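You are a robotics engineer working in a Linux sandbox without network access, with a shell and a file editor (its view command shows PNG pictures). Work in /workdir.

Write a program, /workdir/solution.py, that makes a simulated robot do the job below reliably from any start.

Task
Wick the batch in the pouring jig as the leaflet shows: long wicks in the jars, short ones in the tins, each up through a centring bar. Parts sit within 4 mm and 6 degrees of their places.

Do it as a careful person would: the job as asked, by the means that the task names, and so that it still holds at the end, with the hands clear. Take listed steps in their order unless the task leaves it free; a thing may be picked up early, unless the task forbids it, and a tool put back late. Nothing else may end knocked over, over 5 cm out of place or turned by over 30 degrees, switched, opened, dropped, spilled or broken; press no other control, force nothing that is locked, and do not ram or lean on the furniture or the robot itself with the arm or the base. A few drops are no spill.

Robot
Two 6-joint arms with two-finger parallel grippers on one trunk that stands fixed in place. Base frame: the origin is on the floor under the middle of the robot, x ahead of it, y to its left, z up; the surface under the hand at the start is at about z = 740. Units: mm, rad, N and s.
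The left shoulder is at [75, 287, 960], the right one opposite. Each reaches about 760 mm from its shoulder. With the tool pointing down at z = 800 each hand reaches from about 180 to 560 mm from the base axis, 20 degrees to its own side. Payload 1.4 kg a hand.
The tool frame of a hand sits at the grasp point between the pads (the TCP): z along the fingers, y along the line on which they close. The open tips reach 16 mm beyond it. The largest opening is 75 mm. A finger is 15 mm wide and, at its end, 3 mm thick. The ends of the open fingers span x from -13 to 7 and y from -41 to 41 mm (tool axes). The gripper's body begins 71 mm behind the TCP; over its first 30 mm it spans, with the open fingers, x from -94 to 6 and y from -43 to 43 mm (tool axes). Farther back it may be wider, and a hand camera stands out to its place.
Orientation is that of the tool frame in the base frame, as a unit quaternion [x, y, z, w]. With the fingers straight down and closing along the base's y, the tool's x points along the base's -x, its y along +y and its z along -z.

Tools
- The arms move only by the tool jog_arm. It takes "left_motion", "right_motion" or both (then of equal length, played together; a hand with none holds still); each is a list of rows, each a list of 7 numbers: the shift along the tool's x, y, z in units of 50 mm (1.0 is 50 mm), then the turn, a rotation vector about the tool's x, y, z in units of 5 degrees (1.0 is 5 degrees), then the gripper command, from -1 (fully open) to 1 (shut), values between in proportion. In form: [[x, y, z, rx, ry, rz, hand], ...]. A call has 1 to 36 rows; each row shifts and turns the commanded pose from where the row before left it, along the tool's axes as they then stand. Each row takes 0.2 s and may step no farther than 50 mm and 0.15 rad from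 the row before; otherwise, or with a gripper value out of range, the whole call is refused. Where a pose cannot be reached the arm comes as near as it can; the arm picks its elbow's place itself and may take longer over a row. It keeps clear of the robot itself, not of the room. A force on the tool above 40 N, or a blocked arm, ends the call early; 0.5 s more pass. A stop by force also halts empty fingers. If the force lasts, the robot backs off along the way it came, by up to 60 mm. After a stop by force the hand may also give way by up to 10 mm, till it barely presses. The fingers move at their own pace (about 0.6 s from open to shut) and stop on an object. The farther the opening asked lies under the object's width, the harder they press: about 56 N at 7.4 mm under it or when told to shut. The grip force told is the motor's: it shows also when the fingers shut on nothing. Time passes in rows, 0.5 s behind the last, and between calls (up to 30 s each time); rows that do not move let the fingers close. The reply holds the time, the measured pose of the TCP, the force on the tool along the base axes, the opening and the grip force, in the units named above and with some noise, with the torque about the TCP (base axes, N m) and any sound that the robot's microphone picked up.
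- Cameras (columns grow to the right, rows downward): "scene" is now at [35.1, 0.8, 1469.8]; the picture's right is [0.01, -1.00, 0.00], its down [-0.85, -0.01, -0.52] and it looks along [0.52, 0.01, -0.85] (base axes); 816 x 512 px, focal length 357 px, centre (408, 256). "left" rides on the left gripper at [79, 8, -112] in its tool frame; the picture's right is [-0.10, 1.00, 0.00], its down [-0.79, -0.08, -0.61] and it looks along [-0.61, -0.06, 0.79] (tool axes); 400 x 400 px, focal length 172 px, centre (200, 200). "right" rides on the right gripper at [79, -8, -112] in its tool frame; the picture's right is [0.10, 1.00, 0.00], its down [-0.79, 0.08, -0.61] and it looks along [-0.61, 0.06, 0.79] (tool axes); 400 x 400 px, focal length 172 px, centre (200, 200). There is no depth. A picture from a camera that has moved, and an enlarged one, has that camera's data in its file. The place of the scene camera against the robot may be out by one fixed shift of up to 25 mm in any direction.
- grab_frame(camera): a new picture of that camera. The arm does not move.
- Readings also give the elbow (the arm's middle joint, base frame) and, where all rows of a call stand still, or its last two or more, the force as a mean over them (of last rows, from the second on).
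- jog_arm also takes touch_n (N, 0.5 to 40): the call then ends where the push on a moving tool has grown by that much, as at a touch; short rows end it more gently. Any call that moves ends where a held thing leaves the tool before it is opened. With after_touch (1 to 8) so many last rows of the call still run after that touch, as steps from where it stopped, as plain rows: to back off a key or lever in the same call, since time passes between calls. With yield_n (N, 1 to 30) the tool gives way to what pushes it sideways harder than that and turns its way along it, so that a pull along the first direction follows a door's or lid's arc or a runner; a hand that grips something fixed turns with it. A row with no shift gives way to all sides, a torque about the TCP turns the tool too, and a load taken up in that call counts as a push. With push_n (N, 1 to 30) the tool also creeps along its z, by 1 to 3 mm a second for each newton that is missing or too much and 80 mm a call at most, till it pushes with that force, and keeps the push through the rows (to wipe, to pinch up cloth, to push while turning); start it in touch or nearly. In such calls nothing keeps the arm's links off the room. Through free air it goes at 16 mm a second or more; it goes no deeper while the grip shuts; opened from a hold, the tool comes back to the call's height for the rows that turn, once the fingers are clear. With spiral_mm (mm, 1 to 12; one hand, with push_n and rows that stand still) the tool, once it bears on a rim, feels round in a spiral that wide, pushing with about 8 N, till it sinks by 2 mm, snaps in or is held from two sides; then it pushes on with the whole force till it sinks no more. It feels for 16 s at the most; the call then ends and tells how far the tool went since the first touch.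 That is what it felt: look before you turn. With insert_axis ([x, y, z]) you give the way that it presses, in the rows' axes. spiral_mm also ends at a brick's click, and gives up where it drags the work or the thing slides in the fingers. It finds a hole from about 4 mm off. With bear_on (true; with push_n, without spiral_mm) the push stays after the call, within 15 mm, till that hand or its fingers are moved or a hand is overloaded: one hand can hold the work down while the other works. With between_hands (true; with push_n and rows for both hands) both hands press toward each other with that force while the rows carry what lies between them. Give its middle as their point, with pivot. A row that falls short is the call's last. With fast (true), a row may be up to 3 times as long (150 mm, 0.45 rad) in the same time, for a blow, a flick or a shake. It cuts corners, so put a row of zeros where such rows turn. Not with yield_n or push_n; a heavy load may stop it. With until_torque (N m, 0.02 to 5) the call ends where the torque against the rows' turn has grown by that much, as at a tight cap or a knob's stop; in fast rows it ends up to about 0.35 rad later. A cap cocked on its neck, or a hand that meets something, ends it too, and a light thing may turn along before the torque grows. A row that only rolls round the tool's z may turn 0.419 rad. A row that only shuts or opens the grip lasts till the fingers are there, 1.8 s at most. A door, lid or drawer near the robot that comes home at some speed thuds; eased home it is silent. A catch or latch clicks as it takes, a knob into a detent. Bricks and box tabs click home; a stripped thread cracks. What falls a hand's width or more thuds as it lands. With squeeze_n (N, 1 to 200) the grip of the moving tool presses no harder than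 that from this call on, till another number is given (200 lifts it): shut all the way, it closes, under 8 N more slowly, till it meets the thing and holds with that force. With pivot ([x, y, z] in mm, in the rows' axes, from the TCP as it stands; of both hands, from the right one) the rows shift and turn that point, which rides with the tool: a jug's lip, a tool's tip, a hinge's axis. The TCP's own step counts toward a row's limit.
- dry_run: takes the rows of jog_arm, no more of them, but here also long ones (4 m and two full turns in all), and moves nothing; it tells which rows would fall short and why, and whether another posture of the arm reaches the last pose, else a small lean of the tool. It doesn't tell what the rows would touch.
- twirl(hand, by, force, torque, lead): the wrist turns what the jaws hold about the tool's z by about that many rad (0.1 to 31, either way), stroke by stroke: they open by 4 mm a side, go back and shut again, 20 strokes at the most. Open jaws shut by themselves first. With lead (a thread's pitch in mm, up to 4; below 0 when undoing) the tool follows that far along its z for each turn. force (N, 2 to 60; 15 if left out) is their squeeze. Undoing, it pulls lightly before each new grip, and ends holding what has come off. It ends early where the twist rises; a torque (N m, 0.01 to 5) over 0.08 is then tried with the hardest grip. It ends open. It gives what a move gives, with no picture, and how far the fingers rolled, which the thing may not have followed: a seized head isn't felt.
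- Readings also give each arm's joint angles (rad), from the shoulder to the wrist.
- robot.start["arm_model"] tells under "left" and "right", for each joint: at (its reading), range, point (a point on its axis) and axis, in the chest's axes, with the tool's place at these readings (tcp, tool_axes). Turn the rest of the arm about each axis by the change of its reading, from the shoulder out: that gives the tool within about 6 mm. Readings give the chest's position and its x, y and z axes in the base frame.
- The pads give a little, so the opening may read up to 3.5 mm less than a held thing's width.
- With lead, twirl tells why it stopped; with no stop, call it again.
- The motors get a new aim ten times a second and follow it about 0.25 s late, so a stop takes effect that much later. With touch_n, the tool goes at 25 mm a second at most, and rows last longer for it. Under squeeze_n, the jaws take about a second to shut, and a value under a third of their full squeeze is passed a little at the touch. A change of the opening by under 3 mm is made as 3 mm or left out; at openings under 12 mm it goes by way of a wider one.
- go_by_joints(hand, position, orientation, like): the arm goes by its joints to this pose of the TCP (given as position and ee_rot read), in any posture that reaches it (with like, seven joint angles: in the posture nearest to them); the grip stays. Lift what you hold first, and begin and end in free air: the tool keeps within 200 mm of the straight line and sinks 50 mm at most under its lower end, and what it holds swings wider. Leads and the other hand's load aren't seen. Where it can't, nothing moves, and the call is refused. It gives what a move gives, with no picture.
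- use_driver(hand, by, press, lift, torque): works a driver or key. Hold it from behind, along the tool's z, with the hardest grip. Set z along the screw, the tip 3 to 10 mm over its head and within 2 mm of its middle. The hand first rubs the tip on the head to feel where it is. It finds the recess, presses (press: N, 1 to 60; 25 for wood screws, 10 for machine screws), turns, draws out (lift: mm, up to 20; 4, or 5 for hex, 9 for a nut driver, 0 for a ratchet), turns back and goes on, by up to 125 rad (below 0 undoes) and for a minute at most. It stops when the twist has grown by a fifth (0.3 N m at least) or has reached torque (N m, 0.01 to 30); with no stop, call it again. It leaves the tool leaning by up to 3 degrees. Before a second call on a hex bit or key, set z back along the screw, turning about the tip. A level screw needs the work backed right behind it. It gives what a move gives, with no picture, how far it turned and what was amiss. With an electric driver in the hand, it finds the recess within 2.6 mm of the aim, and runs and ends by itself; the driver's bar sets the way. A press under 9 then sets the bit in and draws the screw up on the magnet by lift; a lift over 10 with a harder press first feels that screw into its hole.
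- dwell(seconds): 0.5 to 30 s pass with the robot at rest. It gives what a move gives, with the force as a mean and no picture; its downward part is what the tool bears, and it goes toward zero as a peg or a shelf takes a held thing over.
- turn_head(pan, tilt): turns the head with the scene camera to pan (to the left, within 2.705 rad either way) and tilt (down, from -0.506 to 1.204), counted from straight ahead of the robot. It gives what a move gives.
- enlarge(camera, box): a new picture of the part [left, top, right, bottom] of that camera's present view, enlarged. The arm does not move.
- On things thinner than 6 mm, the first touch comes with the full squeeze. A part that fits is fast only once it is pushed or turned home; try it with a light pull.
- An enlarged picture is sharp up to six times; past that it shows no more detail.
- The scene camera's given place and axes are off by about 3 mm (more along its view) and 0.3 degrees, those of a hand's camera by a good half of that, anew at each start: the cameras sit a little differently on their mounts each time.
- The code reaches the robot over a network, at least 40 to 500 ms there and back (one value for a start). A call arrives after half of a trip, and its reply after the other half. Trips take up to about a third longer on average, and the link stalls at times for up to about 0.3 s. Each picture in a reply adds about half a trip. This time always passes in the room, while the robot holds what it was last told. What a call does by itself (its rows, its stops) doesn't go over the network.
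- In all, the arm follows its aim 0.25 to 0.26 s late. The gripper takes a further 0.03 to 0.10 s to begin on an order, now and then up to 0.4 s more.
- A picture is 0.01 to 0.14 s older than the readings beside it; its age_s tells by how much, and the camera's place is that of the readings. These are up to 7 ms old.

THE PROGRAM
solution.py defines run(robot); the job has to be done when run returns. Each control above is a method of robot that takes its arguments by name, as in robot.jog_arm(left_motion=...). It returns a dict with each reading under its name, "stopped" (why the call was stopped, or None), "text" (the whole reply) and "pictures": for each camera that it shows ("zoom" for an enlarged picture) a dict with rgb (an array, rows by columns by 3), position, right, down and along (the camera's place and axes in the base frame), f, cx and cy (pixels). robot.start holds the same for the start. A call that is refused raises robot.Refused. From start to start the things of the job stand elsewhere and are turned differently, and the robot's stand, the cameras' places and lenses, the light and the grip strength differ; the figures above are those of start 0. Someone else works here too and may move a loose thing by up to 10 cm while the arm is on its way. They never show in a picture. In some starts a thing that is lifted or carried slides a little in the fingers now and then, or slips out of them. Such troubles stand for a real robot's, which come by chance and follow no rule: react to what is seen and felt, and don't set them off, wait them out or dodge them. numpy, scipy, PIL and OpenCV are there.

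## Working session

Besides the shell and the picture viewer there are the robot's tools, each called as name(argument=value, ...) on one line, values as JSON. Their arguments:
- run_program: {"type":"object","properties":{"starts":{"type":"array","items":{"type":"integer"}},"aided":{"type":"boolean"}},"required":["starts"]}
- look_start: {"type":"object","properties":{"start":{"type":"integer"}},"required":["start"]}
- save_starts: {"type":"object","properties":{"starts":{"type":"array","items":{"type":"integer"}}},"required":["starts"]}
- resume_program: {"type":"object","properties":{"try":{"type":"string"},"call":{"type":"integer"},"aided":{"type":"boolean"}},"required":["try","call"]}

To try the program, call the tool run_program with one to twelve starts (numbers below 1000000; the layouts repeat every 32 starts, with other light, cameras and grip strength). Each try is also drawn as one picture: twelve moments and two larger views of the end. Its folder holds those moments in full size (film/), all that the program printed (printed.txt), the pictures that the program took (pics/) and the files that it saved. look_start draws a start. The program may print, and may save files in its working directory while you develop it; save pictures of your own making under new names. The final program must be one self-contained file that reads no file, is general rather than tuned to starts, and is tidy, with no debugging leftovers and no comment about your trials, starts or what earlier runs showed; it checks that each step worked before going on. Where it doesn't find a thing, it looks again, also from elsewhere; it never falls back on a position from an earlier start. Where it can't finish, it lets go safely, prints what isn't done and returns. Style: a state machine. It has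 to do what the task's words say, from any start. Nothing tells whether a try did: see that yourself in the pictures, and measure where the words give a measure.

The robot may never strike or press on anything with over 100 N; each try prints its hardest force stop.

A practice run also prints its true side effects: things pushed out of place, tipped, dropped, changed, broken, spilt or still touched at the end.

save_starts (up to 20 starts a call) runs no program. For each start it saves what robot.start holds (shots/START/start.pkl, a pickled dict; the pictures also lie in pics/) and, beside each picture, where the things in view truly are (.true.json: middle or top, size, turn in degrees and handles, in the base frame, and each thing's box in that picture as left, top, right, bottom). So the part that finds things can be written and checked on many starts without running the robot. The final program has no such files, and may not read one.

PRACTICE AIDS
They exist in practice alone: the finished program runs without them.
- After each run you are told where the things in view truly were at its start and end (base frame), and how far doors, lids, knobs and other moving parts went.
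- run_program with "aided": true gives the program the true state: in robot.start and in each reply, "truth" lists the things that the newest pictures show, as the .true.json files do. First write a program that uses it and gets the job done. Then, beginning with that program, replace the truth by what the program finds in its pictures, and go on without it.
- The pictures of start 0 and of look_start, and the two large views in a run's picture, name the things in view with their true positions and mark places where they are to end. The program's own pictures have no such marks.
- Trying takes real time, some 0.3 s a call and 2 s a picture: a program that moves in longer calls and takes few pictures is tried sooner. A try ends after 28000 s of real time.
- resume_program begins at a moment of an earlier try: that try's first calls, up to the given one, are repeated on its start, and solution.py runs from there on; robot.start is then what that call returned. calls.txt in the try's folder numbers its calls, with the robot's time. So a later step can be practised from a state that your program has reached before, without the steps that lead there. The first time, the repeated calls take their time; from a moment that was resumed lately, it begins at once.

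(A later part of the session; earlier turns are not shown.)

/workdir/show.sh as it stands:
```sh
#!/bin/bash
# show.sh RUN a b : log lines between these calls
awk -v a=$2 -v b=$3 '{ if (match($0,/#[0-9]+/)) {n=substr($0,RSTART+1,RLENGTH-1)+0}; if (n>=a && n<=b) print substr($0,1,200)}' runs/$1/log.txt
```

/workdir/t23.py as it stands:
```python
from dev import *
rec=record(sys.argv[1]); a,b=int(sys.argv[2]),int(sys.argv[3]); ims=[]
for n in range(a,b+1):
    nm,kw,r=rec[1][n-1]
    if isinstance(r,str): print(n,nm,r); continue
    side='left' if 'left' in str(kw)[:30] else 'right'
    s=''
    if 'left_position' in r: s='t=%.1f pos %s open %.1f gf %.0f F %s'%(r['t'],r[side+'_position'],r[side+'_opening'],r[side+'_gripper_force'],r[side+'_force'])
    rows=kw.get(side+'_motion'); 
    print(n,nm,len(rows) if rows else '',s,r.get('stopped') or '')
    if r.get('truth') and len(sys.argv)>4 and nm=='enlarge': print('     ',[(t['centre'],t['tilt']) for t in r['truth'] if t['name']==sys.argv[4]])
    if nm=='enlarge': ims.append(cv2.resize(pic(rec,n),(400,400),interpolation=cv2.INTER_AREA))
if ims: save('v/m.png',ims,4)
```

run_program(starts=[81,66,73,90,65,68,70,71,72,74,75,82], aided=true)

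```text
start 81: the program ran to its end; ended at 1155 s after 751 calls; force stops 0; side effects: none; picture: runs/020_start81/film.png
truly, at the start (base frame, mm): amber jar middle [382.0, 188.0, 774.0], turned 132.0 degrees; long wick middle [606.0, 20.0, 789.0], turned -59.0 degrees; centring bar middle [188.0, 345.0, 748.0], turned 60.0 degrees; low tin middle [635.0, 231.0, 760.0], turned -15.0 degrees; short wick middle [289.0, 489.0, 775.0], turned -32.0 degrees; centring bar middle [239.0, 434.0, 748.0], turned 55.0 degrees; amber jar middle [424.0, 436.0, 774.0], turned 76.0 degrees; long wick middle [626.0, 63.0, 789.0], turned -71.0 degrees; centring bar middle [309.0, 267.0, 748.0], turned -122.0 degrees; low tin middle [554.0, 90.0, 760.0], turned 99.0 degrees; short wick middle [299.0, 345.0, 775.0], turned -84.0 degrees; centring bar middle [453.0, 117.0, 748.0], turned 71.0 degrees; amber jar middle [568.0, 377.0, 774.0], turned 9.0 degrees; long wick middle [779.0, 211.0, 789.0], turned -80.0 degrees; centring bar middle [635.0, -41.0, 748.0], turned 35.0 degrees; leaflet middle [725.0, 514.0, 873.0], turned -46.0 degrees
truly, at the end (base frame, mm): amber jar middle [357.0, 400.0, 787.0], turned 72.0 degrees; centring bar middle [188.0, 345.0, 748.0], turned 60.0 degrees; low tin middle [527.0, 229.0, 773.0], turned -30.0 degrees; centring bar middle [470.0, 286.0, 823.0], turned 45.0 degrees; amber jar middle [470.0, 286.0, 787.0], turned 90.0 degrees; long wick middle [357.0, 399.0, 807.0], turned -83.0 degrees; centring bar middle [527.0, 229.0, 795.0], turned -135.0 degrees; low tin middle [413.0, 343.0, 773.0], turned 128.0 degrees; short wick middle [413.0, 343.0, 793.0], turned -144.0 degrees; centring bar middle [414.0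, 343.0, 795.0], turned -135.0 degrees; amber jar middle [583.0, 173.0, 787.0], turned -7.0 degrees; centring bar middle [356.0, 400.0, 823.0], turned -135.0 degrees
#163 Setback: the jar or a thing near it is not where it was
#684 Setback: no hand can take the bar
#691 Setback: no hand can take the bar
#697 Setback: no hand can take the bar
#703 Setback: no hand can take the bar
#709 Setback: no hand can take the bar
#751 Not done: pocket 5 has no bar in place
#751 END t=1103 real 1003 cpu 122

start 66: the program ran to its end; ended at 922 s after 660 calls; force stops 0; side effects: none; picture: runs/020_start66/film.png
truly, at the start (base frame, mm): amber jar middle [234.0, 282.0, 774.0], turned 168.0 degrees; long wick middle [313.0, -283.0, 789.0], turned -84.0 degrees; centring bar middle [248.0, -7.0, 748.0], turned -113.0 degrees; low tin middle [236.0, -146.0, 760.0], turned -133.0 degrees; short wick middle [562.0, 91.0, 775.0], turned -172.0 degrees; centring bar middle [260.0, 109.0, 748.0], turned -83.0 degrees; amber jar middle [533.0, 222.0, 774.0], turned 61.0 degrees; long wick middle [333.0, -244.0, 789.0], turned -80.0 degrees; centring bar middle [329.0, -41.0, 748.0], turned -90.0 degrees; low tin middle [515.0, -169.0, 760.0], turned 87.0 degrees; short wick middle [499.0, 286.0, 775.0], turned -108.0 degrees; centring bar middle [548.0, -66.0, 748.0], turned 104.0 degrees; amber jar middle [475.0, 27.0, 774.0], turned -5.0 degrees; long wick middle [531.0, -248.0, 789.0], turned -71.0 degrees; centring bar middle [232.0, -291.0, 748.0], turned 73.0 degrees; rotor vane middle [384.0, -354.0, 764.0], turned 90.0 degrees
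truly, at the end (base frame, mm): amber jar middle [385.0, 180.0, 787.0], turned 63.0 degrees; centring bar middle [385.0, -58.0, 795.0], turned -179.0 degrees; low tin middle [385.0, 101.0, 773.0], turned 78.0 degrees; short wick middle [385.0, -59.0, 793.0], turned -170.0 degrees; centring bar middle [385.0, 99.0, 795.0], turned 0.0 degrees; amber jar middle [384.0, 20.0, 787.0], turned 30.0 degrees; long wick middle [385.0, 20.0, 807.0], turned 114.0 degrees; centring bar middle [385.0, 180.0, 823.0], turned 180.0 degrees; low tin middle [386.0, -60.0, 773.0], turned 101.0 degrees; short wick middle [385.0, 100.0, 793.0], turned 33.0 degrees; centring bar middle [385.0, 21.0, 823.0], turned 1.0 degrees; amber jar middle [385.0, -140.0, 787.0], turned -170.0 degrees; long wick middle [385.0, 180.0, 807.0], turned 96.0 degrees; centring bar middle [386.0, -141.0, 823.0], turned 0.0 degrees; rotor hub middle [290.0, -490.0, 755.0], turned -90.0 degrees; rotor vane middle [384.0, -472.0, 764.0], turned -90.0 degrees
#660 END t=922 real 833 cpu 100

start 73: the program ran to its end; ended at 884 s after 503 calls; force stops 0; side effects: none; picture: runs/020_start73/film.png
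truly, at the start (base frame, mm): amber jar middle [547.0, 186.0, 774.0], turned 57.0 degrees; long wick middle [340.0, -322.0, 789.0], turned -122.0 degrees; centring bar middle [358.0, 188.0, 748.0], turned 74.0 degrees; low tin middle [530.0, -145.0, 760.0], turned 158.0 degrees; short wick middle [575.0, 37.0, 775.0], turned -110.0 degrees; centring bar middle [248.0, 39.0, 748.0], turned -133.0 degrees; amber jar middle [494.0, 40.0, 774.0], turned -63.0 degrees; long wick middle [415.0, -371.0, 789.0], turned -129.0 degrees; centring bar middle [280.0, -86.0, 748.0], turned -21.0 degrees; low tin middle [474.0, -253.0, 760.0], turned 69.0 degrees; short wick middle [220.0, 210.0, 775.0], turned -26.0 degrees; centring bar middle [215.0, -458.0, 748.0], turned 142.0 degrees; amber jar middle [475.0, -40.0, 774.0], turned 1.0 degrees; long wick middle [459.0, -359.0, 789.0], turned -113.0 degrees; centring bar middle [283.0, -247.0, 748.0], turned -144.0 degrees; rotor vane middle [384.0, -454.0, 764.0], turned 90.0 degrees
truly, at the end (base frame, mm): amber jar middle [252.0, 143.0, 774.0], turned -48.0 degrees; long wick middle [340.0, -322.0, 789.0], turned -122.0 degrees; centring bar middle [358.0, 188.0, 748.0], turned 74.0 degrees; low tin middle [386.0, -160.0, 773.0], turned -172.0 degrees; short wick middle [575.0, 37.0, 775.0], turned -110.0 degrees; centring bar middle [248.0, 39.0, 748.0], turned -133.0 degrees; amber jar middle [384.0, 80.0, 787.0], turned -93.0 degrees; long wick middle [415.0, -371.0, 789.0], turned -129.0 degrees; centring bar middle [280.0, -86.0, 748.0], turned -21.0 degrees; low tin middle [384.0, 0.0, 773.0], turned -125.0 degrees; short wick middle [220.0, 210.0, 775.0], turned -26.0 degrees; centring bar middle [215.0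, -458.0, 748.0], turned 142.0 degrees; amber jar middle [475.0, -40.0, 774.0], turned 1.0 degrees; long wick middle [459.0, -359.0, 789.0], turned -113.0 degrees; centring bar middle [288.0, -20.0, 748.0], turned -60.0 degrees; rotor hub middle [290.0, -590.0, 755.0], turned -90.0 degrees
#213 Trying again: the jar did not come down into its place
#228 Trying again: the jar did not come down into its place
#245 Trying again: the jar did not come down into its place
#261 Trying again: the jar did not come down into its place
#273 Trying again: the jar did not come down into its place
#294 Setback: the jar or a thing near it is not where it was
#388 Setback: the jar is not between the fingers
#399 Setback: the jar or a thing near it is not where it was
#410 Setback: the jar or a thing near it is not where it was
#420 Setback: the jar or a thing near it is not where it was
#503 Not done: pocket 3 has no jar in place
#503 END t=882 real 838 cpu 146

start 90: the program ran to its end; ended at 1053 s after 731 calls; force stops 0; side effects: none; picture: runs/020_start90/film.png
truly, at the start (base frame, mm): amber jar middle [462.0, 226.0, 774.0], turned -84.0 degrees; long wick middle [335.0, -250.0, 789.0], turned -103.0 degrees; centring bar middle [619.0, 281.0, 748.0], turned -18.0 degrees; low tin middle [517.0, -70.0, 760.0], turned -28.0 degrees; short wick middle [571.0, 192.0, 775.0], turned -106.0 degrees; centring bar middle [225.0, 111.0, 748.0], turned 76.0 degrees; amber jar middle [565.0, 22.0, 774.0], turned -89.0 degrees; long wick middle [451.0, -166.0, 789.0], turned -81.0 degrees; centring bar middle [469.0, 128.0, 748.0], turned 76.0 degrees; low tin middle [519.0, -175.0, 760.0], turned -5.0 degrees; short wick middle [525.0, 250.0, 775.0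], turned 10.0 degrees; centring bar middle [209.0, -301.0, 748.0], turned -155.0 degrees; amber jar middle [472.0, 27.0, 774.0], turned -65.0 degrees; long wick middle [448.0, -226.0, 789.0], turned -83.0 degrees; centring bar middle [240.0, -156.0, 748.0], turned 34.0 degrees; rotor vane middle [384.0, -354.0, 764.0], turned 90.0 degrees
truly, at the end (base frame, mm): amber jar middle [384.0, 20.0, 787.0], turned -129.0 degrees; long wick middle [385.0, 21.0, 807.0], turned 105.0 degrees; centring bar middle [385.0, -60.0, 795.0], turned 0.0 degrees; low tin middle [384.0, 100.0, 773.0], turned -150.0 degrees; short wick middle [385.0, -60.0, 793.0], turned -140.0 degrees; centring bar middle [385.0, 181.0, 823.0], turned 0.0 degrees; amber jar middle [384.0, -140.0, 787.0], turned -119.0 degrees; centring bar middle [384.0, 100.0, 795.0], turned 0.0 degrees; low tin middle [385.0, -59.0, 773.0], turned 10.0 degrees; short wick middle [384.0, 101.0, 793.0], turned 163.0 degrees; centring bar middle [384.0, -140.0, 823.0], turned 180.0 degrees; amber jar middle [385.0, 180.0, 787.0], turned -157.0 degrees; centring bar middle [384.0, 20.0, 823.0], turned 180.0 degrees; rotor hub middle [290.0, -490.0, 755.0], turned -90.0 degrees; rotor vane middle [384.0, -472.0, 764.0], turned -90.0 degrees; rotor vane middle [384.0, -354.0, 764.0], turned 90.0 degrees
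#513 Trying again: the bar did not go over the wick
#622 Trying again: the bar did not come down into its place
#731 END t=1052 real 943 cpu 125

start 65: the program ran to its end; ended at 1021 s after 737 calls; force stops 0; side effects: none; picture: runs/020_start65/film.png
truly, at the start (base frame, mm): amber jar middle [268.0, 158.0, 774.0], turned 178.0 degrees; long wick middle [380.0, -293.0, 789.0], turned -94.0 degrees; centring bar middle [337.0, -30.0, 748.0], turned -22.0 degrees; low tin middle [512.0, -196.0, 760.0], turned 16.0 degrees; short wick middle [328.0, 228.0, 775.0], turned 85.0 degrees; centring bar middle [262.0, 24.0, 748.0], turned 171.0 degrees; amber jar middle [513.0, 187.0, 774.0], turned -52.0 degrees; long wick middle [563.0, -308.0, 789.0], turned -65.0 degrees; centring bar middle [592.0, 62.0, 748.0], turned 5.0 degrees; low tin middle [597.0, -230.0, 760.0], turned -84.0 degrees; short wick middle [533.0, 20.0, 775.0], turned 4.0 degrees; centring bar middle [295.0, -264.0, 748.0], turned -83.0 degrees; amber jar middle [526.0, -71.0, 774.0], turned -90.0 degrees; long wick middle [418.0, -310.0, 789.0], turned -100.0 degrees; centring bar middle [311.0, -107.0, 748.0], turned 68.0 degrees; rotor hub middle [340.0, -540.0, 755.0], turned -90.0 degrees
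truly, at the end (base frame, mm): amber jar middle [434.0, -190.0, 787.0], turned 149.0 degrees; centring bar middle [435.0, -30.0, 823.0], turned 0.0 degrees; low tin middle [434.0, -109.0, 773.0], turned -29.0 degrees; short wick middle [433.0, 51.0, 793.0], turned 104.0 degrees; centring bar middle [434.0, -189.0, 823.0], turned -180.0 degrees; amber jar middle [435.0, 130.0, 787.0], turned -52.0 degrees; long wick middle [435.0, 132.0, 807.0], turned -21.0 degrees; centring bar middle [435.0, 133.0, 823.0], turned 2.0 degrees; low tin middle [434.0, 50.0, 773.0], turned -10.0 degrees; centring bar middle [434.0, -110.0, 795.0], turned -180.0 degrees; amber jar middle [435.0, -30.0, 787.0], turned -60.0 degrees; centring bar middle [433.0, 51.0, 795.0], turned 180.0 degrees; rotor hub middle [340.0, -540.0, 755.0], turned -90.0 degrees; rotor vane middle [434.0, -522.0, 764.0], turned -90.0 degrees; rotor vane middle [434.0, -404.0, 764.0], turned 90.0 degrees; rotor vane middle [490.0, -522.0, 764.0], turned -90.0 degrees
#69 Trying again: the tin did not come down into its place
#603 Trying again: the bar did not come down into its place
#659 Setback: the bar is not between the fingers
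#737 END t=1020 real 918 cpu 124

start 68: the program ran to its end; ended at 876 s after 616 calls; force stops 0; side effects: none; picture: runs/020_start68/film.png
truly, at the start (base frame, mm): amber jar middle [524.0, 5.0, 774.0], turned 28.0 degrees; long wick middle [307.0, -122.0, 789.0], turned -112.0 degrees; centring bar middle [240.0, 151.0, 748.0], turned 20.0 degrees; low tin middle [466.0, -88.0, 760.0], turned -27.0 degrees; short wick middle [486.0, 165.0, 775.0], turned 159.0 degrees; centring bar middle [237.0, 98.0, 748.0], turned -7.0 degrees; amber jar middle [483.0, 254.0, 774.0], turned 31.0 degrees; long wick middle [290.0, -267.0, 789.0], turned -91.0 degrees; centring bar middle [293.0, 19.0, 748.0], turned -73.0 degrees; low tin middle [558.0, -205.0, 760.0], turned 119.0 degrees; centring bar middle [251.0, -58.0, 748.0], turned -28.0 degrees; amber jar middle [267.0, 287.0, 774.0], turned 50.0 degrees; long wick middle [448.0, -257.0, 789.0], turned -78.0 degrees; centring bar middle [240.0, -163.0, 748.0], turned -78.0 degrees; rotor vane middle [384.0, -354.0, 764.0], turned 90.0 degrees; rotor vane middle [440.0, -354.0, 764.0], turned 90.0 degrees
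truly, at the end (base frame, mm): amber jar middle [384.0, -140.0, 787.0], turned -2.0 degrees; long wick middle [385.0, 180.0, 807.0], turned 52.0 degrees; centring bar middle [384.0, 180.0, 823.0], turned 0.0 degrees; low tin middle [385.0, 100.0, 773.0], turned 93.0 degrees; short wick middle [385.0, 100.0, 793.0], turned 140.0 degrees; centring bar middle [384.0, 20.0, 823.0], turned 0.0 degrees; amber jar middle [384.0, 20.0, 787.0], turned 166.0 degrees; centring bar middle [385.0, 101.0, 795.0], turned 0.0 degrees; low tin middle [384.0, -61.0, 773.0], turned 179.0 degrees; centring bar middle [385.0, -141.0, 823.0], turned 0.0 degrees; amber jar middle [384.0, 181.0, 787.0], turned -55.0 degrees; centring bar middle [384.0, -62.0, 795.0], turned 0.0 degrees; rotor hub middle [290.0, -490.0, 755.0], turned -90.0 degrees; rotor vane middle [384.0, -472.0, 764.0], turned -90.0 degrees; carousel base middle [400.0, -655.0, 757.0], turned -90.0 degrees; rotor vane middle [384.0, -354.0, 764.0], turned 90.0 degrees
#92 Trying again: the tin did not come down into its place
#272 Trying again: the short wick did not come down into its place
#616 END t=875 real 836 cpu 103

start 70: the program ran to its end; ended at 801 s after 602 calls; force stops 0; side effects: none; picture: runs/020_start70/film.png
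truly, at the start (base frame, mm): amber jar middle [513.0, 373.0, 774.0], turned -115.0 degrees; long wick middle [372.0, -145.0, 789.0], turned -84.0 degrees; centring bar middle [625.0, 456.0, 748.0], turned 148.0 degrees; low tin middle [541.0, 65.0, 760.0], turned -123.0 degrees; short wick middle [370.0, 264.0, 775.0], turned -104.0 degrees; centring bar middle [263.0, 255.0, 748.0], turned 106.0 degrees; amber jar middle [541.0, 244.0, 774.0], turned -85.0 degrees; long wick middle [434.0, -92.0, 789.0], turned -76.0 degrees; centring bar middle [335.0, 156.0, 748.0], turned 1.0 degrees; low tin middle [507.0, -18.0, 760.0], turned -9.0 degrees; short wick middle [320.0, 226.0, 775.0], turned 168.0 degrees; centring bar middle [336.0, 59.0, 748.0], turned 22.0 degrees; amber jar middle [545.0, 170.0, 774.0], turned -90.0 degrees; long wick middle [528.0, -127.0, 789.0], turned -86.0 degrees; centring bar middle [336.0, -42.0, 748.0], turned -155.0 degrees; rotor vane middle [434.0, -204.0, 764.0], turned 90.0 degrees
truly, at the end (base frame, mm): amber jar middle [434.0, 330.0, 787.0], turned -116.0 degrees; centring bar middle [435.0, 11.0, 823.0], turned -180.0 degrees; low tin middle [435.0, 249.0, 773.0], turned -79.0 degrees; short wick middle [435.0, 250.0, 793.0], turned 77.0 degrees; centring bar middle [435.0, 251.0, 795.0], turned 180.0 degrees; amber jar middle [435.0, 10.0, 787.0], turned -115.0 degrees; long wick middle [434.0, 170.0, 807.0], turned -28.0 degrees; centring bar middle [435.0, 170.0, 823.0], turned 0.0 degrees; low tin middle [435.0, 91.0, 773.0], turned -25.0 degrees; short wick middle [436.0, 90.0, 793.0], turned 78.0 degrees; centring bar middle [434.0, 331.0, 823.0], turned -180.0 degrees; amber jar middle [435.0, 170.0, 787.0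], turned -120.0 degrees; long wick middle [435.0, 10.0, 807.0], turned -70.0 degrees; centring bar middle [435.0, 89.0, 795.0], turned 0.0 degrees; wax fir tree middle [365.0, -645.0, 768.0], turned -90.0 degrees; rotor hub middle [340.0, -340.0, 755.0], turned -90.0 degrees
#154 Setback: the jar or a thing near it is not where it was
#527 Trying again: the bar did not come down into its place
#602 END t=800 real 779 cpu 88

start 71: the program ran to its end; ended at 1024 s after 674 calls; force stops 0; side effects: none; picture: runs/020_start71/film.png
truly, at the start (base frame, mm): amber jar middle [557.0, 249.0, 774.0], turned -171.0 degrees; long wick middle [285.0, -209.0, 789.0], turned -67.0 degrees; centring bar middle [300.0, 292.0, 748.0], turned -93.0 degrees; low tin middle [555.0, 126.0, 760.0], turned 177.0 degrees; short wick middle [472.0, 104.0, 775.0], turned 33.0 degrees; centring bar middle [464.0, 225.0, 748.0], turned -49.0 degrees; amber jar middle [408.0, 326.0, 774.0], turned -152.0 degrees; long wick middle [359.0, -219.0, 789.0], turned -63.0 degrees; centring bar middle [286.0, 118.0, 748.0], turned 83.0 degrees; low tin middle [497.0, -113.0, 760.0], turned 12.0 degrees; short wick middle [254.0, 246.0, 775.0], turned -166.0 degrees; centring bar middle [257.0, -89.0, 748.0], turned -116.0 degrees; amber jar middle [547.0, 40.0, 774.0], turned 149.0 degrees; long wick middle [368.0, -175.0, 789.0], turned -118.0 degrees; centring bar middle [567.0, -198.0, 748.0], turned -97.0 degrees; rotor vane middle [384.0, -304.0, 764.0], turned 90.0 degrees
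truly, at the end (base frame, mm): amber jar middle [384.0, 70.0, 787.0], turned -139.0 degrees; long wick middle [384.0, 230.0, 807.0], turned -156.0 degrees; centring bar middle [385.0, 71.0, 823.0], turned 180.0 degrees; low tin middle [384.0, 150.0, 773.0], turned -18.0 degrees; short wick middle [385.0, -11.0, 793.0], turned 31.0 degrees; centring bar middle [384.0, 231.0, 823.0], turned 0.0 degrees; amber jar middle [384.0, 230.0, 787.0], turned -167.0 degrees; long wick middle [385.0, 70.0, 807.0], turned 150.0 degrees; centring bar middle [384.0, 149.0, 795.0], turned 180.0 degrees; low tin middle [385.0, -11.0, 773.0], turned -153.0 degrees; short wick middle [385.0, 150.0, 793.0], turned -90.0 degrees; centring bar middle [385.0, -10.0, 795.0], turned -180.0 degrees; amber jar middle [384.0, -90.0, 787.0], turned 135.0 degrees; centring bar middle [385.0, -91.0, 823.0], turned 0.0 degrees; rotor hub middle [290.0, -440.0, 755.0], turned -90.0 degrees; rotor vane middle [384.0, -422.0, 764.0], turned -90.0 degrees
#137 Setback: the jar or a thing near it is not where it was
#147 Setback: the jar or a thing near it is not where it was
#157 Setback: the jar or a thing near it is not where it was
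#458 Trying again: the bar did not come down into its place
#481 Trying again: the bar did not come down into its place
#674 END t=1022 real 914 cpu 113

start 72: the program ran to its end; ended at 837 s after 599 calls; force stops 0; side effects: none; picture: runs/020_start72/film.png
truly, at the start (base frame, mm): amber jar middle [436.0, 397.0, 774.0], turned 165.0 degrees; long wick middle [231.0, -111.0, 789.0], turned -89.0 degrees; centring bar middle [348.0, 256.0, 748.0], turned 162.0 degrees; low tin middle [545.0, 32.0, 760.0], turned 149.0 degrees; short wick middle [241.0, 304.0, 775.0], turned -75.0 degrees; centring bar middle [322.0, 172.0, 748.0], turned -11.0 degrees; amber jar middle [508.0, 139.0, 774.0], turned -67.0 degrees; long wick middle [380.0, -190.0, 789.0], turned -68.0 degrees; centring bar middle [287.0, 58.0, 748.0], turned 139.0 degrees; low tin middle [253.0, -179.0, 760.0], turned -93.0 degrees; short wick middle [513.0, 240.0, 775.0], turned 19.0 degrees; centring bar middle [569.0, -83.0, 748.0], turned -166.0 degrees; amber jar middle [600.0, 142.0, 774.0], turned -19.0 degrees; long wick middle [569.0, -209.0, 789.0], turned -88.0 degrees; centring bar middle [341.0, -42.0, 748.0], turned -99.0 degrees; rotor vane middle [434.0, -304.0, 764.0], turned 90.0 degrees
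truly, at the end (base frame, mm): amber jar middle [434.0, 70.0, 787.0], turned 117.0 degrees; centring bar middle [435.0, -91.0, 823.0], turned 180.0 degrees; low tin middle [434.0, 150.0, 773.0], turned -150.0 degrees; centring bar middle [435.0, 71.0, 823.0], turned 0.0 degrees; amber jar middle [435.0, 230.0, 787.0], turned -67.0 degrees; long wick middle [434.0, -90.0, 807.0], turned 123.0 degrees; centring bar middle [434.0, 149.0, 795.0], turned -179.0 degrees; low tin middle [436.0, -10.0, 773.0], turned 104.0 degrees; short wick middle [436.0, -10.0, 793.0], turned -29.0 degrees; centring bar middle [434.0, 231.0, 823.0], turned 0.0 degrees; amber jar middle [435.0, -89.0, 787.0], turned -49.0 degrees; long wick middle [434.0, 71.0, 807.0], turned -178.0 degrees; centring bar middle [435.0, -9.0, 795.0], turned 0.0 degrees; rotor hub middle [340.0, -440.0, 755.0], turned -90.0 degrees; wax fir tree middle [365.0, -745.0, 768.0], turned -90.0 degrees; rotor vane middle [434.0, -422.0, 764.0], turned -90.0 degrees
#599 END t=836 real 813 cpu 94

start 74: the program ran to its end; ended at 3965 s after 1678 calls; force stops 0; side effects: none; picture: runs/020_start74/film.png
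truly, at the start (base frame, mm): amber jar middle [271.0, 413.0, 774.0], turned -131.0 degrees; long wick middle [311.0, -120.0, 789.0], turned -66.0 degrees; centring bar middle [587.0, 270.0, 748.0], turned 96.0 degrees; low tin middle [463.0, 276.0, 760.0], turned 178.0 degrees; short wick middle [467.0, 184.0, 775.0], turned 78.0 degrees; centring bar middle [254.0, 67.0, 748.0], turned 10.0 degrees; amber jar middle [305.0, 283.0, 774.0], turned -50.0 degrees; long wick middle [424.0, -130.0, 789.0], turned -100.0 degrees; centring bar middle [466.0, 107.0, 748.0], turned -143.0 degrees; low tin middle [538.0, -20.0, 760.0], turned -52.0 degrees; short wick middle [511.0, 186.0, 775.0], turned 165.0 degrees; centring bar middle [276.0, -235.0, 748.0], turned -4.0 degrees; amber jar middle [469.0, 379.0, 774.0], turned -56.0 degrees; long wick middle [569.0, -147.0, 789.0], turned -59.0 degrees; centring bar middle [303.0, -46.0, 748.0], turned 113.0 degrees; rotor vane middle [384.0, -254.0, 764.0], turned 90.0 degrees
truly, at the end (base frame, mm): amber jar middle [281.0, 358.0, 767.0], turned -144.0 degrees; long wick middle [311.0, -120.0, 789.0], turned -66.0 degrees; centring bar middle [587.0, 270.0, 748.0], turned 96.0 degrees; low tin middle [385.0, 200.0, 773.0], turned 88.0 degrees; short wick middle [467.0, 184.0, 775.0], turned 78.0 degrees; centring bar middle [254.0, 67.0, 748.0], turned 10.0 degrees; amber jar middle [384.0, 280.0, 787.0], turned -80.0 degrees; long wick middle [424.0, -130.0, 789.0], turned -100.0 degrees; centring bar middle [466.0, 107.0, 748.0], turned -143.0 degrees; low tin middle [384.0, 40.0, 773.0], turned 113.0 degrees; short wick middle [511.0, 186.0, 775.0], turned 165.0 degrees; centring bar middle [276.0, -235.0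, 748.0], turned -4.0 degrees; amber jar middle [384.0, 120.0, 787.0], turned 79.0 degrees; long wick middle [569.0, -147.0, 789.0], turned -59.0 degrees; centring bar middle [303.0, -46.0, 748.0], turned 113.0 degrees; rotor hub middle [290.0, -390.0, 755.0], turned -90.0 degrees
#179 STOPPED stopped in row 6 (left hand): the held thing left the tool; the commanded pose is now the measured one
#180 Setback: the jar has left the fingers
#330 Setback: no jar is in view
#487 Setback: no jar is in view
#634 Setback: no jar is in view
#790 Setback: no jar is in view
#936 Setback: no jar is in view
#1679 ne 1632, in search
    view = arm.look(cells)
  File "solution.py", line 1044, in look
    zoom = self.robot.enlarge(camera=self.name, box=np.r_[middle - half, middle + half].tolist())
  File "solution.py", line 1813, in call
    if _G.n > 2200 or _time.time() - _G.t0 > 2700: raise _Dog('too long')
                                                   ^^^^^^^^^^^^^^^^^^^^^^
<run_path>._Dog: too long

#1679 END t=3965 real 2700 cpu 714

start 75: the program ran to its end; ended at 938 s after 670 calls; force stops 0; side effects: none; picture: runs/020_start75/film.png
truly, at the start (base frame, mm): amber jar middle [513.0, 253.0, 774.0], turned 34.0 degrees; long wick middle [385.0, -100.0, 789.0], turned -89.0 degrees; centring bar middle [283.0, 268.0, 748.0], turned 123.0 degrees; low tin middle [521.0, -12.0, 760.0], turned 45.0 degrees; short wick middle [481.0, 402.0, 775.0], turned 90.0 degrees; centring bar middle [348.0, 374.0, 748.0], turned -90.0 degrees; amber jar middle [602.0, 273.0, 774.0], turned 112.0 degrees; long wick middle [338.0, -116.0, 789.0], turned -76.0 degrees; centring bar middle [293.0, 80.0, 748.0], turned -14.0 degrees; low tin middle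 [587.0, -126.0, 760.0], turned -105.0 degrees; short wick middle [294.0, 352.0, 775.0], turned -119.0 degrees; centring bar middle [257.0, 155.0, 748.0], turned 10.0 degrees; amber jar middle [540.0, 155.0, 774.0], turned -79.0 degrees; long wick middle [469.0, -162.0, 789.0], turned -71.0 degrees; centring bar middle [333.0, -40.0, 748.0], turned -159.0 degrees; rotor hub middle [340.0, -390.0, 755.0], turned -90.0 degrees
truly, at the end (base frame, mm): amber jar middle [434.0, 120.0, 787.0], turned 5.0 degrees; centring bar middle [434.0, 200.0, 795.0], turned -180.0 degrees; low tin middle [434.0, 200.0, 773.0], turned 120.0 degrees; short wick middle [435.0, 40.0, 793.0], turned -148.0 degrees; centring bar middle [435.0, 41.0, 795.0], turned -180.0 degrees; amber jar middle [435.0, -39.0, 787.0], turned 67.0 degrees; long wick middle [435.0, 119.0, 807.0], turned -4.0 degrees; centring bar middle [435.0, -41.0, 823.0], turned -180.0 degrees; low tin middle [435.0, 40.0, 773.0], turned -149.0 degrees; short wick middle [435.0, 200.0, 793.0], turned -119.0 degrees; centring bar middle [435.0, 280.0, 823.0], turned 0.0 degrees; amber jar middle [435.0, 281.0, 787.0], turned 102.0 degrees; centring bar middle [434.0, 119.0, 823.0], turned 0.0 degrees; rotor hub middle [340.0, -390.0, 755.0], turned -90.0 degrees; wax fir tree middle [365.0, -695.0, 768.0], turned -90.0 degrees; carousel base middle [450.0, -555.0, 757.0], turned -90.0 degrees
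#76 Setback: the tin or a thing near it is not where it was
#409 Trying again: the long wick is not over its place
#471 Trying again: the bar did not come down into its place
#670 END t=937 real 846 cpu 94

start 82: the program ran to its end; ended at 1020 s after 617 calls; force stops 0; side effects: none; picture: runs/020_start82/film.png
truly, at the start (base frame, mm): amber jar middle [516.0, 177.0, 774.0], turned 103.0 degrees; long wick middle [237.0, -214.0, 789.0], turned -108.0 degrees; centring bar middle [287.0, 158.0, 748.0], turned 153.0 degrees; low tin middle [510.0, 50.0, 760.0], turned -122.0 degrees; short wick middle [468.0, 251.0, 775.0], turned -33.0 degrees; centring bar middle [339.0, 80.0, 748.0], turned -4.0 degrees; amber jar middle [608.0, 111.0, 774.0], turned 59.0 degrees; long wick middle [392.0, -299.0, 789.0], turned -73.0 degrees; centring bar middle [307.0, 1.0, 748.0], turned 41.0 degrees; low tin middle [524.0, -146.0, 760.0], turned 6.0 degrees; short wick middle [358.0, 210.0, 775.0], turned 175.0 degrees; centring bar middle [339.0, -58.0, 748.0], turned 3.0 degrees; amber jar middle [555.0, -54.0, 774.0], turned 62.0 degrees; long wick middle [555.0, -242.0, 789.0], turned -91.0 degrees; centring bar middle [336.0, -193.0, 748.0], turned -176.0 degrees; rotor vane middle [434.0, -404.0, 764.0], turned 90.0 degrees
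truly, at the end (base frame, mm): amber jar middle [434.0, 130.0, 787.0], turned 103.0 degrees; long wick middle [434.0, 131.0, 807.0], turned -108.0 degrees; centring bar middle [433.0, 50.0, 795.0], turned 180.0 degrees; low tin middle [434.0, 50.0, 773.0], turned -167.0 degrees; short wick middle [435.0, -110.0, 793.0], turned -124.0 degrees; centring bar middle [434.0, 131.0, 823.0], turned 0.0 degrees; amber jar middle [434.0, -30.0, 787.0], turned 29.0 degrees; centring bar middle [435.0, -111.0, 795.0], turned 0.0 degrees; low tin middle [435.0, -110.0, 773.0], turned 22.0 degrees; short wick middle [434.0, 50.0, 793.0], turned 130.0 degrees; centring bar middle [435.0, -189.0, 823.0], turned 0.0 degrees; amber jar middle [435.0, -190.0, 787.0], turned 76.0 degrees; long wick middle [435.0, -29.0, 807.0], turned 73.0 degrees; centring bar middle [434.0, -29.0, 823.0], turned -179.0 degrees; rotor hub middle [340.0, -540.0, 755.0], turned -90.0 degrees; rotor vane middle [434.0, -522.0, 764.0], turned -90.0 degrees
#617 END t=1016 real 873 cpu 90
```

```bash
cd /workdir; grep -E "CHOOSE|>>>|SURVEY|SEARCH" runs/020_start73/log.txt | cut -c1-170 | head -60; ./show.sh 020_start73 186 232
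```

```text
#12 SURVEY {'jar': 3, 'tin': 2, 'bar': 5, 'short wick': 2, 'long wick': 2} [0, 0, 0, 0, 0]
#41 SEARCH [ 228.1 -393.  1004.7] [ 2.7 -0.4  0.8  0.3 -0.2  0. ] {'jar': 3, 'tin': 2, 'bar': 5, 'short wick': 2, 'long wick': 2} 9723.0
#45 SEARCH [492.1 130.7 963.4] [-1.1 -1.4  2.3 -0.7  0.2 -0.1] {'jar': 3, 'tin': 2, 'bar': 5, 'short wick': 2, 'long wick': 2} 8474.0
#48 SEARCH [484.8 300.1 960.5] [ 2.9 -2.1  1.9 -0.9 -0.2 -0.1] {'jar': 3, 'tin': 2, 'bar': 5, 'short wick': 2, 'long wick': 2} 7673.0
#52 SEARCH [ 179.2 -150.4 1003.5] [-0.2  0.6 -1.5 -0.2  0.1 -0.3] {'jar': 3, 'tin': 2, 'bar': 5, 'short wick': 2, 'long wick': 2} 6720.0
#55 SEARCH [ 229.5 -354.9 1007.5] [-1.8  2.5  1.   0.7 -0.1  0.1] {'jar': 3, 'tin': 2, 'bar': 5, 'short wick': 2, 'long wick': 2} 5871.0
#61 SEARCH [ 280.4  227.8 1003.8] [ 0.  -0.3  1.4 -0.3  0.1  0.3] {'jar': 3, 'tin': 2, 'bar': 5, 'short wick': 2, 'long wick': 2} 5069.0
#66 SEARCH [ 472.1 -347.6 1007.4] [-0.   0.3 -1.3  0.6  0.3 -0. ] {'jar': 3, 'tin': 2, 'bar': 5, 'short wick': 2, 'long wick': 2} 4070.0
#70 SEARCH [ 253.8  265.5 1009.8] FAILED {'jar': 3, 'tin': 2, 'bar': 5, 'short wick': 2, 'long wick': 2} 3390.0
#74 SEARCH [ 255.1 -280.3 1007.1] [ 0.3  0.1  0.3 -0.3 -0.6 -0.1] {'jar': 3, 'tin': 2, 'bar': 5, 'short wick': 2, 'long wick': 2} 3032.0
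#78 SEARCH [ 291.4  113.6 1004.6] [-0.2  1.  -1.   0.2  0.   0.2] {'jar': 3, 'tin': 2, 'bar': 5, 'short wick': 2, 'long wick': 2} 2702.0
#82 SEARCH [ 223.6 -205.1 1004.7] [ 0.6 -0.8  0.4  0.  -0.3 -0.1] {'jar': 3, 'tin': 2, 'bar': 5, 'short wick': 2, 'long wick': 2} 2367.0
#86 SEARCH [ 349.9  233.2 1008.1] [ 1.4 -0.4  0.9 -0.5 -0.1  0.3] {'jar': 3, 'tin': 2, 'bar': 5, 'short wick': 2, 'long wick': 2} 2026.0
#89 SEARCH [ 260.3  -85.5 1002.8] [ 1.1 -0.2 -5.   1.2  0.2  0.1] {'jar': 3, 'tin': 2, 'bar': 5, 'short wick': 2, 'long wick': 2} 1821.0
#93 SEARCH [330.3 -48.4 985.5] [ 0.2 -1.8 -2.3 -0.4  0.   0. ] {'jar': 3, 'tin': 2, 'bar': 5, 'short wick': 2, 'long wick': 2} 1614.0
#96 SEARCH [ 410.8 -440.2 1005.3] [ 1.4  2.   0.4  0.5 -0.2  0.2] {'jar': 3, 'tin': 2, 'bar': 5, 'short wick': 2, 'long wick': 3} 1384.0
#96 t=231 CHOOSE bar at [ 274.7 -251.5] -> [280.  -23.8 740. ] right tilt 0 az 36/120 open 40 gap 15/14
#125 t=278 CHOOSE tin at [ 465.4 -256.2] -> 1 right tilt 0 az -30/135 open 74 gap 14/6
#152 t=324 CHOOSE tin at [ 520.  -148.7] -> 3 right tilt 0 az -90/-60 open 74 gap 43/6
#179 t=366 CHOOSE jar at [537.8 180.9] -> 0 left tilt 0 az 90/45 open 74 gap 45/22
>>> #213 Trying again: the jar did not come down into its place
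>>> #228 Trying again: the jar did not come down into its place
>>> #245 Trying again: the jar did not come down into its place
>>> #261 Trying again: the jar did not come down into its place
>>> #273 Trying again: the jar did not come down into its place
#291 t=509 CHOOSE jar at [243.1 138.7] -> 0 left tilt 0 az -45/45 open 74 gap 18/22
>>> #294 Setback: the jar or a thing near it is not where it was
#301 SURVEY {'jar': 3, 'bar': 5, 'short wick': 2, 'long wick': 3} [0, 1, 0, 1, 0]
#301 t=522 CHOOSE jar at [484.3  35.5] -> 0 left tilt 0 az 75/45 open 74 gap 21/22
>>> #352 Trying again: the jar is not over its place
#377 t=624 CHOOSE jar at [465.8 -44.1] -> 4 right tilt 0 az -75/90 open 74 gap 9/35
>>> #388 Setback: the jar is not between the fingers
#395 SURVEY {'jar': 2, 'bar': 5, 'short wick': 2, 'long wick': 3} [1, 1, 0, 1, 0]
#395 t=653 CHOOSE jar at [465.8 -44.1] -> 4 right tilt 0 az 135/90 open 74 gap 9/35
>>> #399 Setback: the jar or a thing near it is not where it was
#407 SURVEY {'jar': 2, 'bar': 5, 'short wick': 2, 'long wick': 3} [1, 1, 0, 1, 0]
#407 t=682 CHOOSE jar at [465.8 -44.1] -> 4 right tilt 16 az 60/0 open 74 gap 9/13
>>> #410 Setback: the jar or a thing near it is not where it was
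#417 SURVEY {'jar': 2, 'bar': 5, 'short wick': 2, 'long wick': 3} [1, 1, 0, 1, 0]
#417 t=701 CHOOSE jar at [465.8 -44.1] -> 4 right tilt 16 az 30/0 open 74 gap 9/13
>>> #420 Setback: the jar or a thing near it is not where it was
#427 SURVEY {'jar': 2, 'bar': 5, 'short wick': 2, 'long wick': 3} [1, 1, 0, 1, 0]
#427 t=721 CHOOSE jar at [465.8 -44.1] -> 4 right tilt 16 az 0/0 open 74 gap 9/13
>>> #430 Setback: the jar or a thing near it is not where it was
#439 SURVEY {'jar': 2, 'bar': 5, 'short wick': 2, 'long wick': 3} [1, 1, 0, 1, 0]
#439 t=742 CHOOSE jar at [465.8 -44.1] -> 4 right tilt 16 az 90/0 open 74 gap 9/13
>>> #442 Setback: the jar or a thing near it is not where it was
#449 SURVEY {'jar': 2, 'bar': 5, 'short wick': 2, 'long wick': 3} [1, 1, 0, 1, 0]
#449 t=761 CHOOSE jar at [465.8 -44.1] -> 4 right tilt 16 az -30/0 open 74 gap 9/13
>>> #452 Setback: the jar or a thing near it is not where it was
#459 SURVEY {'jar': 2, 'bar': 5, 'short wick': 2, 'long wick': 3} [1, 1, 0, 1, 0]
#459 t=780 CHOOSE jar at [465.8 -44.1] -> 2 left tilt -12 az 75/60 open 74 gap 9/12
>>> #462 Setback: the jar or a thing near it is not where it was
#469 SURVEY {'jar': 2, 'bar': 5, 'short wick': 2, 'long wick': 3} [1, 1, 0, 1, 0]
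#469 t=800 CHOOSE jar at [465.8 -44.1] -> 4 right tilt 16 az 120/0 open 74 gap 9/13
>>> #473 Setback: the jar or a thing near it is not where it was
#481 SURVEY {'jar': 2, 'bar': 5, 'short wick': 2, 'long wick': 3} [1, 1, 0, 1, 0]
#481 t=829 CHOOSE jar at [465.8 -44.1] -> 4 right tilt 16 az -60/0 open 74 gap 9/13
>>> #484 Setback: the jar or a thing near it is not where it was
#491 SURVEY {'jar': 2, 'bar': 5, 'short wick': 2, 'long wick': 3} [1, 1, 0, 1, 0]
  #186 part True s=0.91 loc [ 0.3 -0.9  2.  -0.2  0.   0.1] |  true-est [-0.9  0.5  0. ] tilt 0/0.0
  #188 settle True n=1 from [-1.5 -4.9  1.7] to [ 0.   0.5  0.2  0.  -0.2  0.1]
  #191 part True s=0.89 loc [ 0.3  0.1  0.7 -0.1 -0.2 -0.1] |  true-est [-0.7  0.4  0. ] tilt 0/0.0
  #194 settle True n=3 from [-0.2  1.   2.3] to [-0.  -1.   0.2 -0.1 -0.6 -0.1]
  #198 load True s=0.87 loc [ 0.5  0.3 -0.3  0.1 -0.2  0. ] | hold [-0.6  0.4 58. ] axis [  0.1  -0.7 -57.3] open 53.4 fits 0.87/0.90 true-est [-0.9  0.4  0.1] tilt 1/0.7
  #201 load True s=0.88 loc [ 1.2  1.9 -0.5 -0.  -0.4  0.2] | hold [-0.5  0.4 58. ] axis [  0.   -0.8 -57.3] open 53.4 fits 0.88/0.89 true-est [-0.7  0.4  1.3] tilt 1/0.9
  #204 load True s=0.88 loc [ 0.4 -0.2  0.8 -0.  -0.1 -0.1] | hold [-0.5  0.5 58.1] axis [ -0.   -0.9 -57.3] open 53.4 fits 0.88/0.75 true-est [-0.7 -0.7  1.2] tilt 1/0.3
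  #212 settle True n=8 from [-1.1 -0.4  5.3] to [ 0.2 -0.5  2.   0.  -0.2 -0.4]
  #213 glide [-5.2  1.6  9.3  0.3  0.4 -0.4] F [ 1.9 -0.6  5.9]
>>> #213 Trying again: the jar did not come down into its place
  #216 load True s=0.85 loc [ 0.2 -0.  -0.5  0.  -0.1  0. ] | hold [-0.5  0.5 58. ] axis [ -0.   -0.8 -57.3] open 53.4 fits 0.85/0.87 true-est [ 0.1 -0.3  1.5] tilt 1/1.3
  #219 load True s=0.91 loc [-0.1 -0.   0.5 -0.1  0.1 -0. ] | hold [-0.5  0.4 58. ] axis [  0.   -0.8 -57.3] open 53.4 fits 0.91/0.88 true-est [-0.9 -0.1  1. ] tilt 0/0.0
  #222 load True s=0.88 loc [ 0.2 -0.1  0.3 -0.1  0.  -0. ] | hold [-0.5  0.4 58. ] axis [ -0.1  -0.7 -57.3] open 53.4 fits 0.88/0.89 true-est [-0.3 -0.5  1.3] tilt 1/0.6
  #227 settle True n=5 from [-7.1  2.6  1.2] to [-0.2 -0.3  0.9 -0.1 -0.1 -0.2]
  #228 glide [-4.8  1.6  9.   0.1  0.4 -0.2] F [ 1.1 -0.2  7.6]
>>> #228 Trying again: the jar did not come down into its place
  #231 load True s=0.88 loc [-0.6 -0.8 -0.6 -0.  -0.  -0.2] | hold [-0.4  0.4 58. ] axis [ -0.1  -0.7 -57.3] open 53.4 fits 0.88/0.87 true-est [-0.3  0.   1. ] tilt 1/1.1
```

```bash
cd /workdir; ./show.sh 020_start74 160 200; python3 t23.py 020_start74 173 181 "amber jar"; ./show.sh 020_start71 128 175
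```

```text
  #160 glide [-0.1  0.6  1.4  0.2 -0.  -0.1] F [-0.4 -0.1  2.7]
  #164 check True s=0.91 loc [-0.5 -0.9 -0.3 -0.1  0.1 -0.2] | off [-0.5 -0.2 -0.3 -0.3 -0.2 -0. ] top [-0.7  0.1 -0.3] fits 0.91/0.90 tip None true-est [-0.4  0.1  0.8] tilt 0/0.4
#164 t=272 CHOOSE jar at [284.5 406.1] -> 4 left tilt 0 az 30/45 open 74 gap 34/17
  #167 part True s=0.93 loc [ 0.1 -0.2  0.6 -0.3 -0.1 -0.2] |  true-est [ 0.4 -0.4 -0. ] tilt 0/0.0
  #170 part True s=0.95 loc [ 0.1 -0.4  0.4 -0.2 -0.3 -0.1] |  true-est [ 0.8 -0.6 -0. ] tilt 0/0.0
  #171 settle True n=0 from [-0.5 -0.6  0.4] to [-0.5 -0.6  0.4 -0.1 -0.1  0.1]
  #174 part True s=0.89 loc [ 0.   1.3 -0.3 -0.1 -0.2  0.1] |  true-est [ 0.7 -0.4 -0. ] tilt 0/0.0
  #174 settle True n=0 from [-0.1  1.3  0.8] to [-0.1  1.3  0.8 -0.2 -0.2  0.1]
  #178 load True s=0.89 loc [-0.3  0.4 -0.3  0.  -0.1  0. ] | hold [-0.6 -0.2 54.4] axis [  0.2   0.2 -57.3] open 53.4 fits 0.89/0.86 true-est [ 0.5 -0.8 -0.2] tilt 0/0.4
>>> #179 STOPPED stopped in row 6 (left hand): the held thing left the tool; the commanded pose is now the measured one
TEXT ['stopped in row 6 (left hand): the held thing left the tool; the commanded pose is now the measured one']
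>>> #180 Setback: the jar has left the fingers
#189 SURVEY {'bar': 5, 'short wick': 2, 'long wick': 3} [1, 1, 1, 1, 0]
#192 SEARCH [ 249.8  381.5 1003.4] FAILED {'bar': 5, 'short wick': 2, 'long wick': 3} 7972.0
#196 SEARCH [ 218.1 -161.9 1013.4] [ 2.1  0.5  6.   0.2 -0.2 -0.2] {'bar': 5, 'short wick': 2, 'long wick': 3} 7068.0
#200 SEARCH [ 181.9  403.7 1009.1] [-0.5 -0.1  0.8 -0.3 -0.3  0.1] {'bar': 5, 'short wick': 2, 'long wick': 3} 6184.0
173 grab_frame   
174 enlarge   
      [([271.0, 413.0, 774.0], 0), ([384.0, 280.0, 787.0], 0), ([384.0, 120.0, 787.0], 0)]
175 jog_arm 2 t=289.9 pos [268.8, 416.4, 795.4] open 53.4 gf 23 F [0.2, 1.0, 1.0] 
176 jog_arm 6 t=291.8 pos [269.4, 416.6, 820.9] open 53.4 gf 23 F [-0.9, 0.6, -3.1] 
177 grab_frame   
178 enlarge   
      [([271.0, 414.0, 799.0], 0), ([384.0, 280.0, 787.0], 0), ([384.0, 120.0, 787.0], 0)]
179 jog_arm 35 t=295.4 pos [269.4, 416.7, 894.0] open 33.3 gf 0 F [-0.1, -0.3, 0.6] stopped in row 6 (left hand): the held thing left the tool; the commanded pose is now the measured one
180 jog_arm 2 t=297.0 pos [269.4, 416.7, 894.0] open 73.9 gf 0 F [-0.5, 0.1, 1.0] 
181 jog_arm 3 t=298.3 pos [268.9, 415.9, 896.5] open 73.9 gf 0 F [0.3, 0.3, -1.7] 
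  #131 check True s=0.86 loc [-0.2 -0.4 -0.7  0.   0.  -0.1] | off [-0.4 -0.  -0.1  0.7 -0.4 -0. ] top [-0.8 -0.9 -0.1] fits 0.86/0.85 tip None true-est [-0.4  0.5  0.6] tilt 0/0.8
#131 t=208 CHOOSE jar at [547.4 262.9] -> 2 left tilt 0 az -105/45 open 74 gap 42/18
  #134 part True s=0.95 loc [-1.1 -1.1  0.3 -0.2 -0.  -0.1] |  true-est [-0.2 -0.7  0. ] tilt 0/0.0
  #137 part False s=0.0 loc [-0.5 -0.4 -0.1  0.1 -0.  -0.1] |  true-est [-9.8 52.1  0. ] tilt 0/0.0
>>> #137 Setback: the jar or a thing near it is not where it was
#144 SURVEY {'jar': 2, 'bar': 5, 'short wick': 2, 'long wick': 3} [1, 1, 0, 1, 0]
#144 t=226 CHOOSE jar at [543.3 325.9] -> 2 left tilt 0 az 105/45 open 74 gap 50/18
  #147 part False s=0.0 loc [ 0.5 -0.1  0.7 -0.1 -0.4  0.1] |  true-est [ 0.2 -0.2  0. ] tilt 0/0.0
>>> #147 Setback: the jar or a thing near it is not where it was
#154 SURVEY {'jar': 2, 'bar': 5, 'short wick': 2, 'long wick': 3} [1, 1, 0, 1, 0]
#154 t=241 CHOOSE jar at [543.3 325.9] -> 2 left tilt 0 az -105/45 open 74 gap 43/18
  #157 part False s=0.0 loc [-0.5  0.6  0.1  0.  -0.1  0. ] |  true-est [0.1 0.4 0. ] tilt 0/0.0
>>> #157 Setback: the jar or a thing near it is not where it was
#164 SURVEY {'jar': 2, 'bar': 5, 'short wick': 2, 'long wick': 3} [1, 1, 0, 1, 0]
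#164 t=262 CHOOSE jar at [543.3 325.9] -> 2 left tilt 8 az -75/-45 open 74 gap 37/18
  #167 part True s=0.97 loc [-0.5  1.  -0.1 -0.1  0.1  0. ] |  true-est [-0.3 -0.1  0. ] tilt 0/0.0
  #170 part True s=0.88 loc [-0.1  0.1 -0.4 -0.1  0.  -0.1] |  true-est [-0.3 -0.4  0. ] tilt 0/0.0
  #171 settle True n=0 from [-0.2 -0.3 -2.6] to [-0.2 -0.3 -2.6  0.2  0.2 -0.2]
  #174 part True s=0.91 loc [-0.  -0.1  0.3 -0.  -0.1 -0. ] |  true-est [-0.  -0.3  0. ] tilt 0/0.0
```

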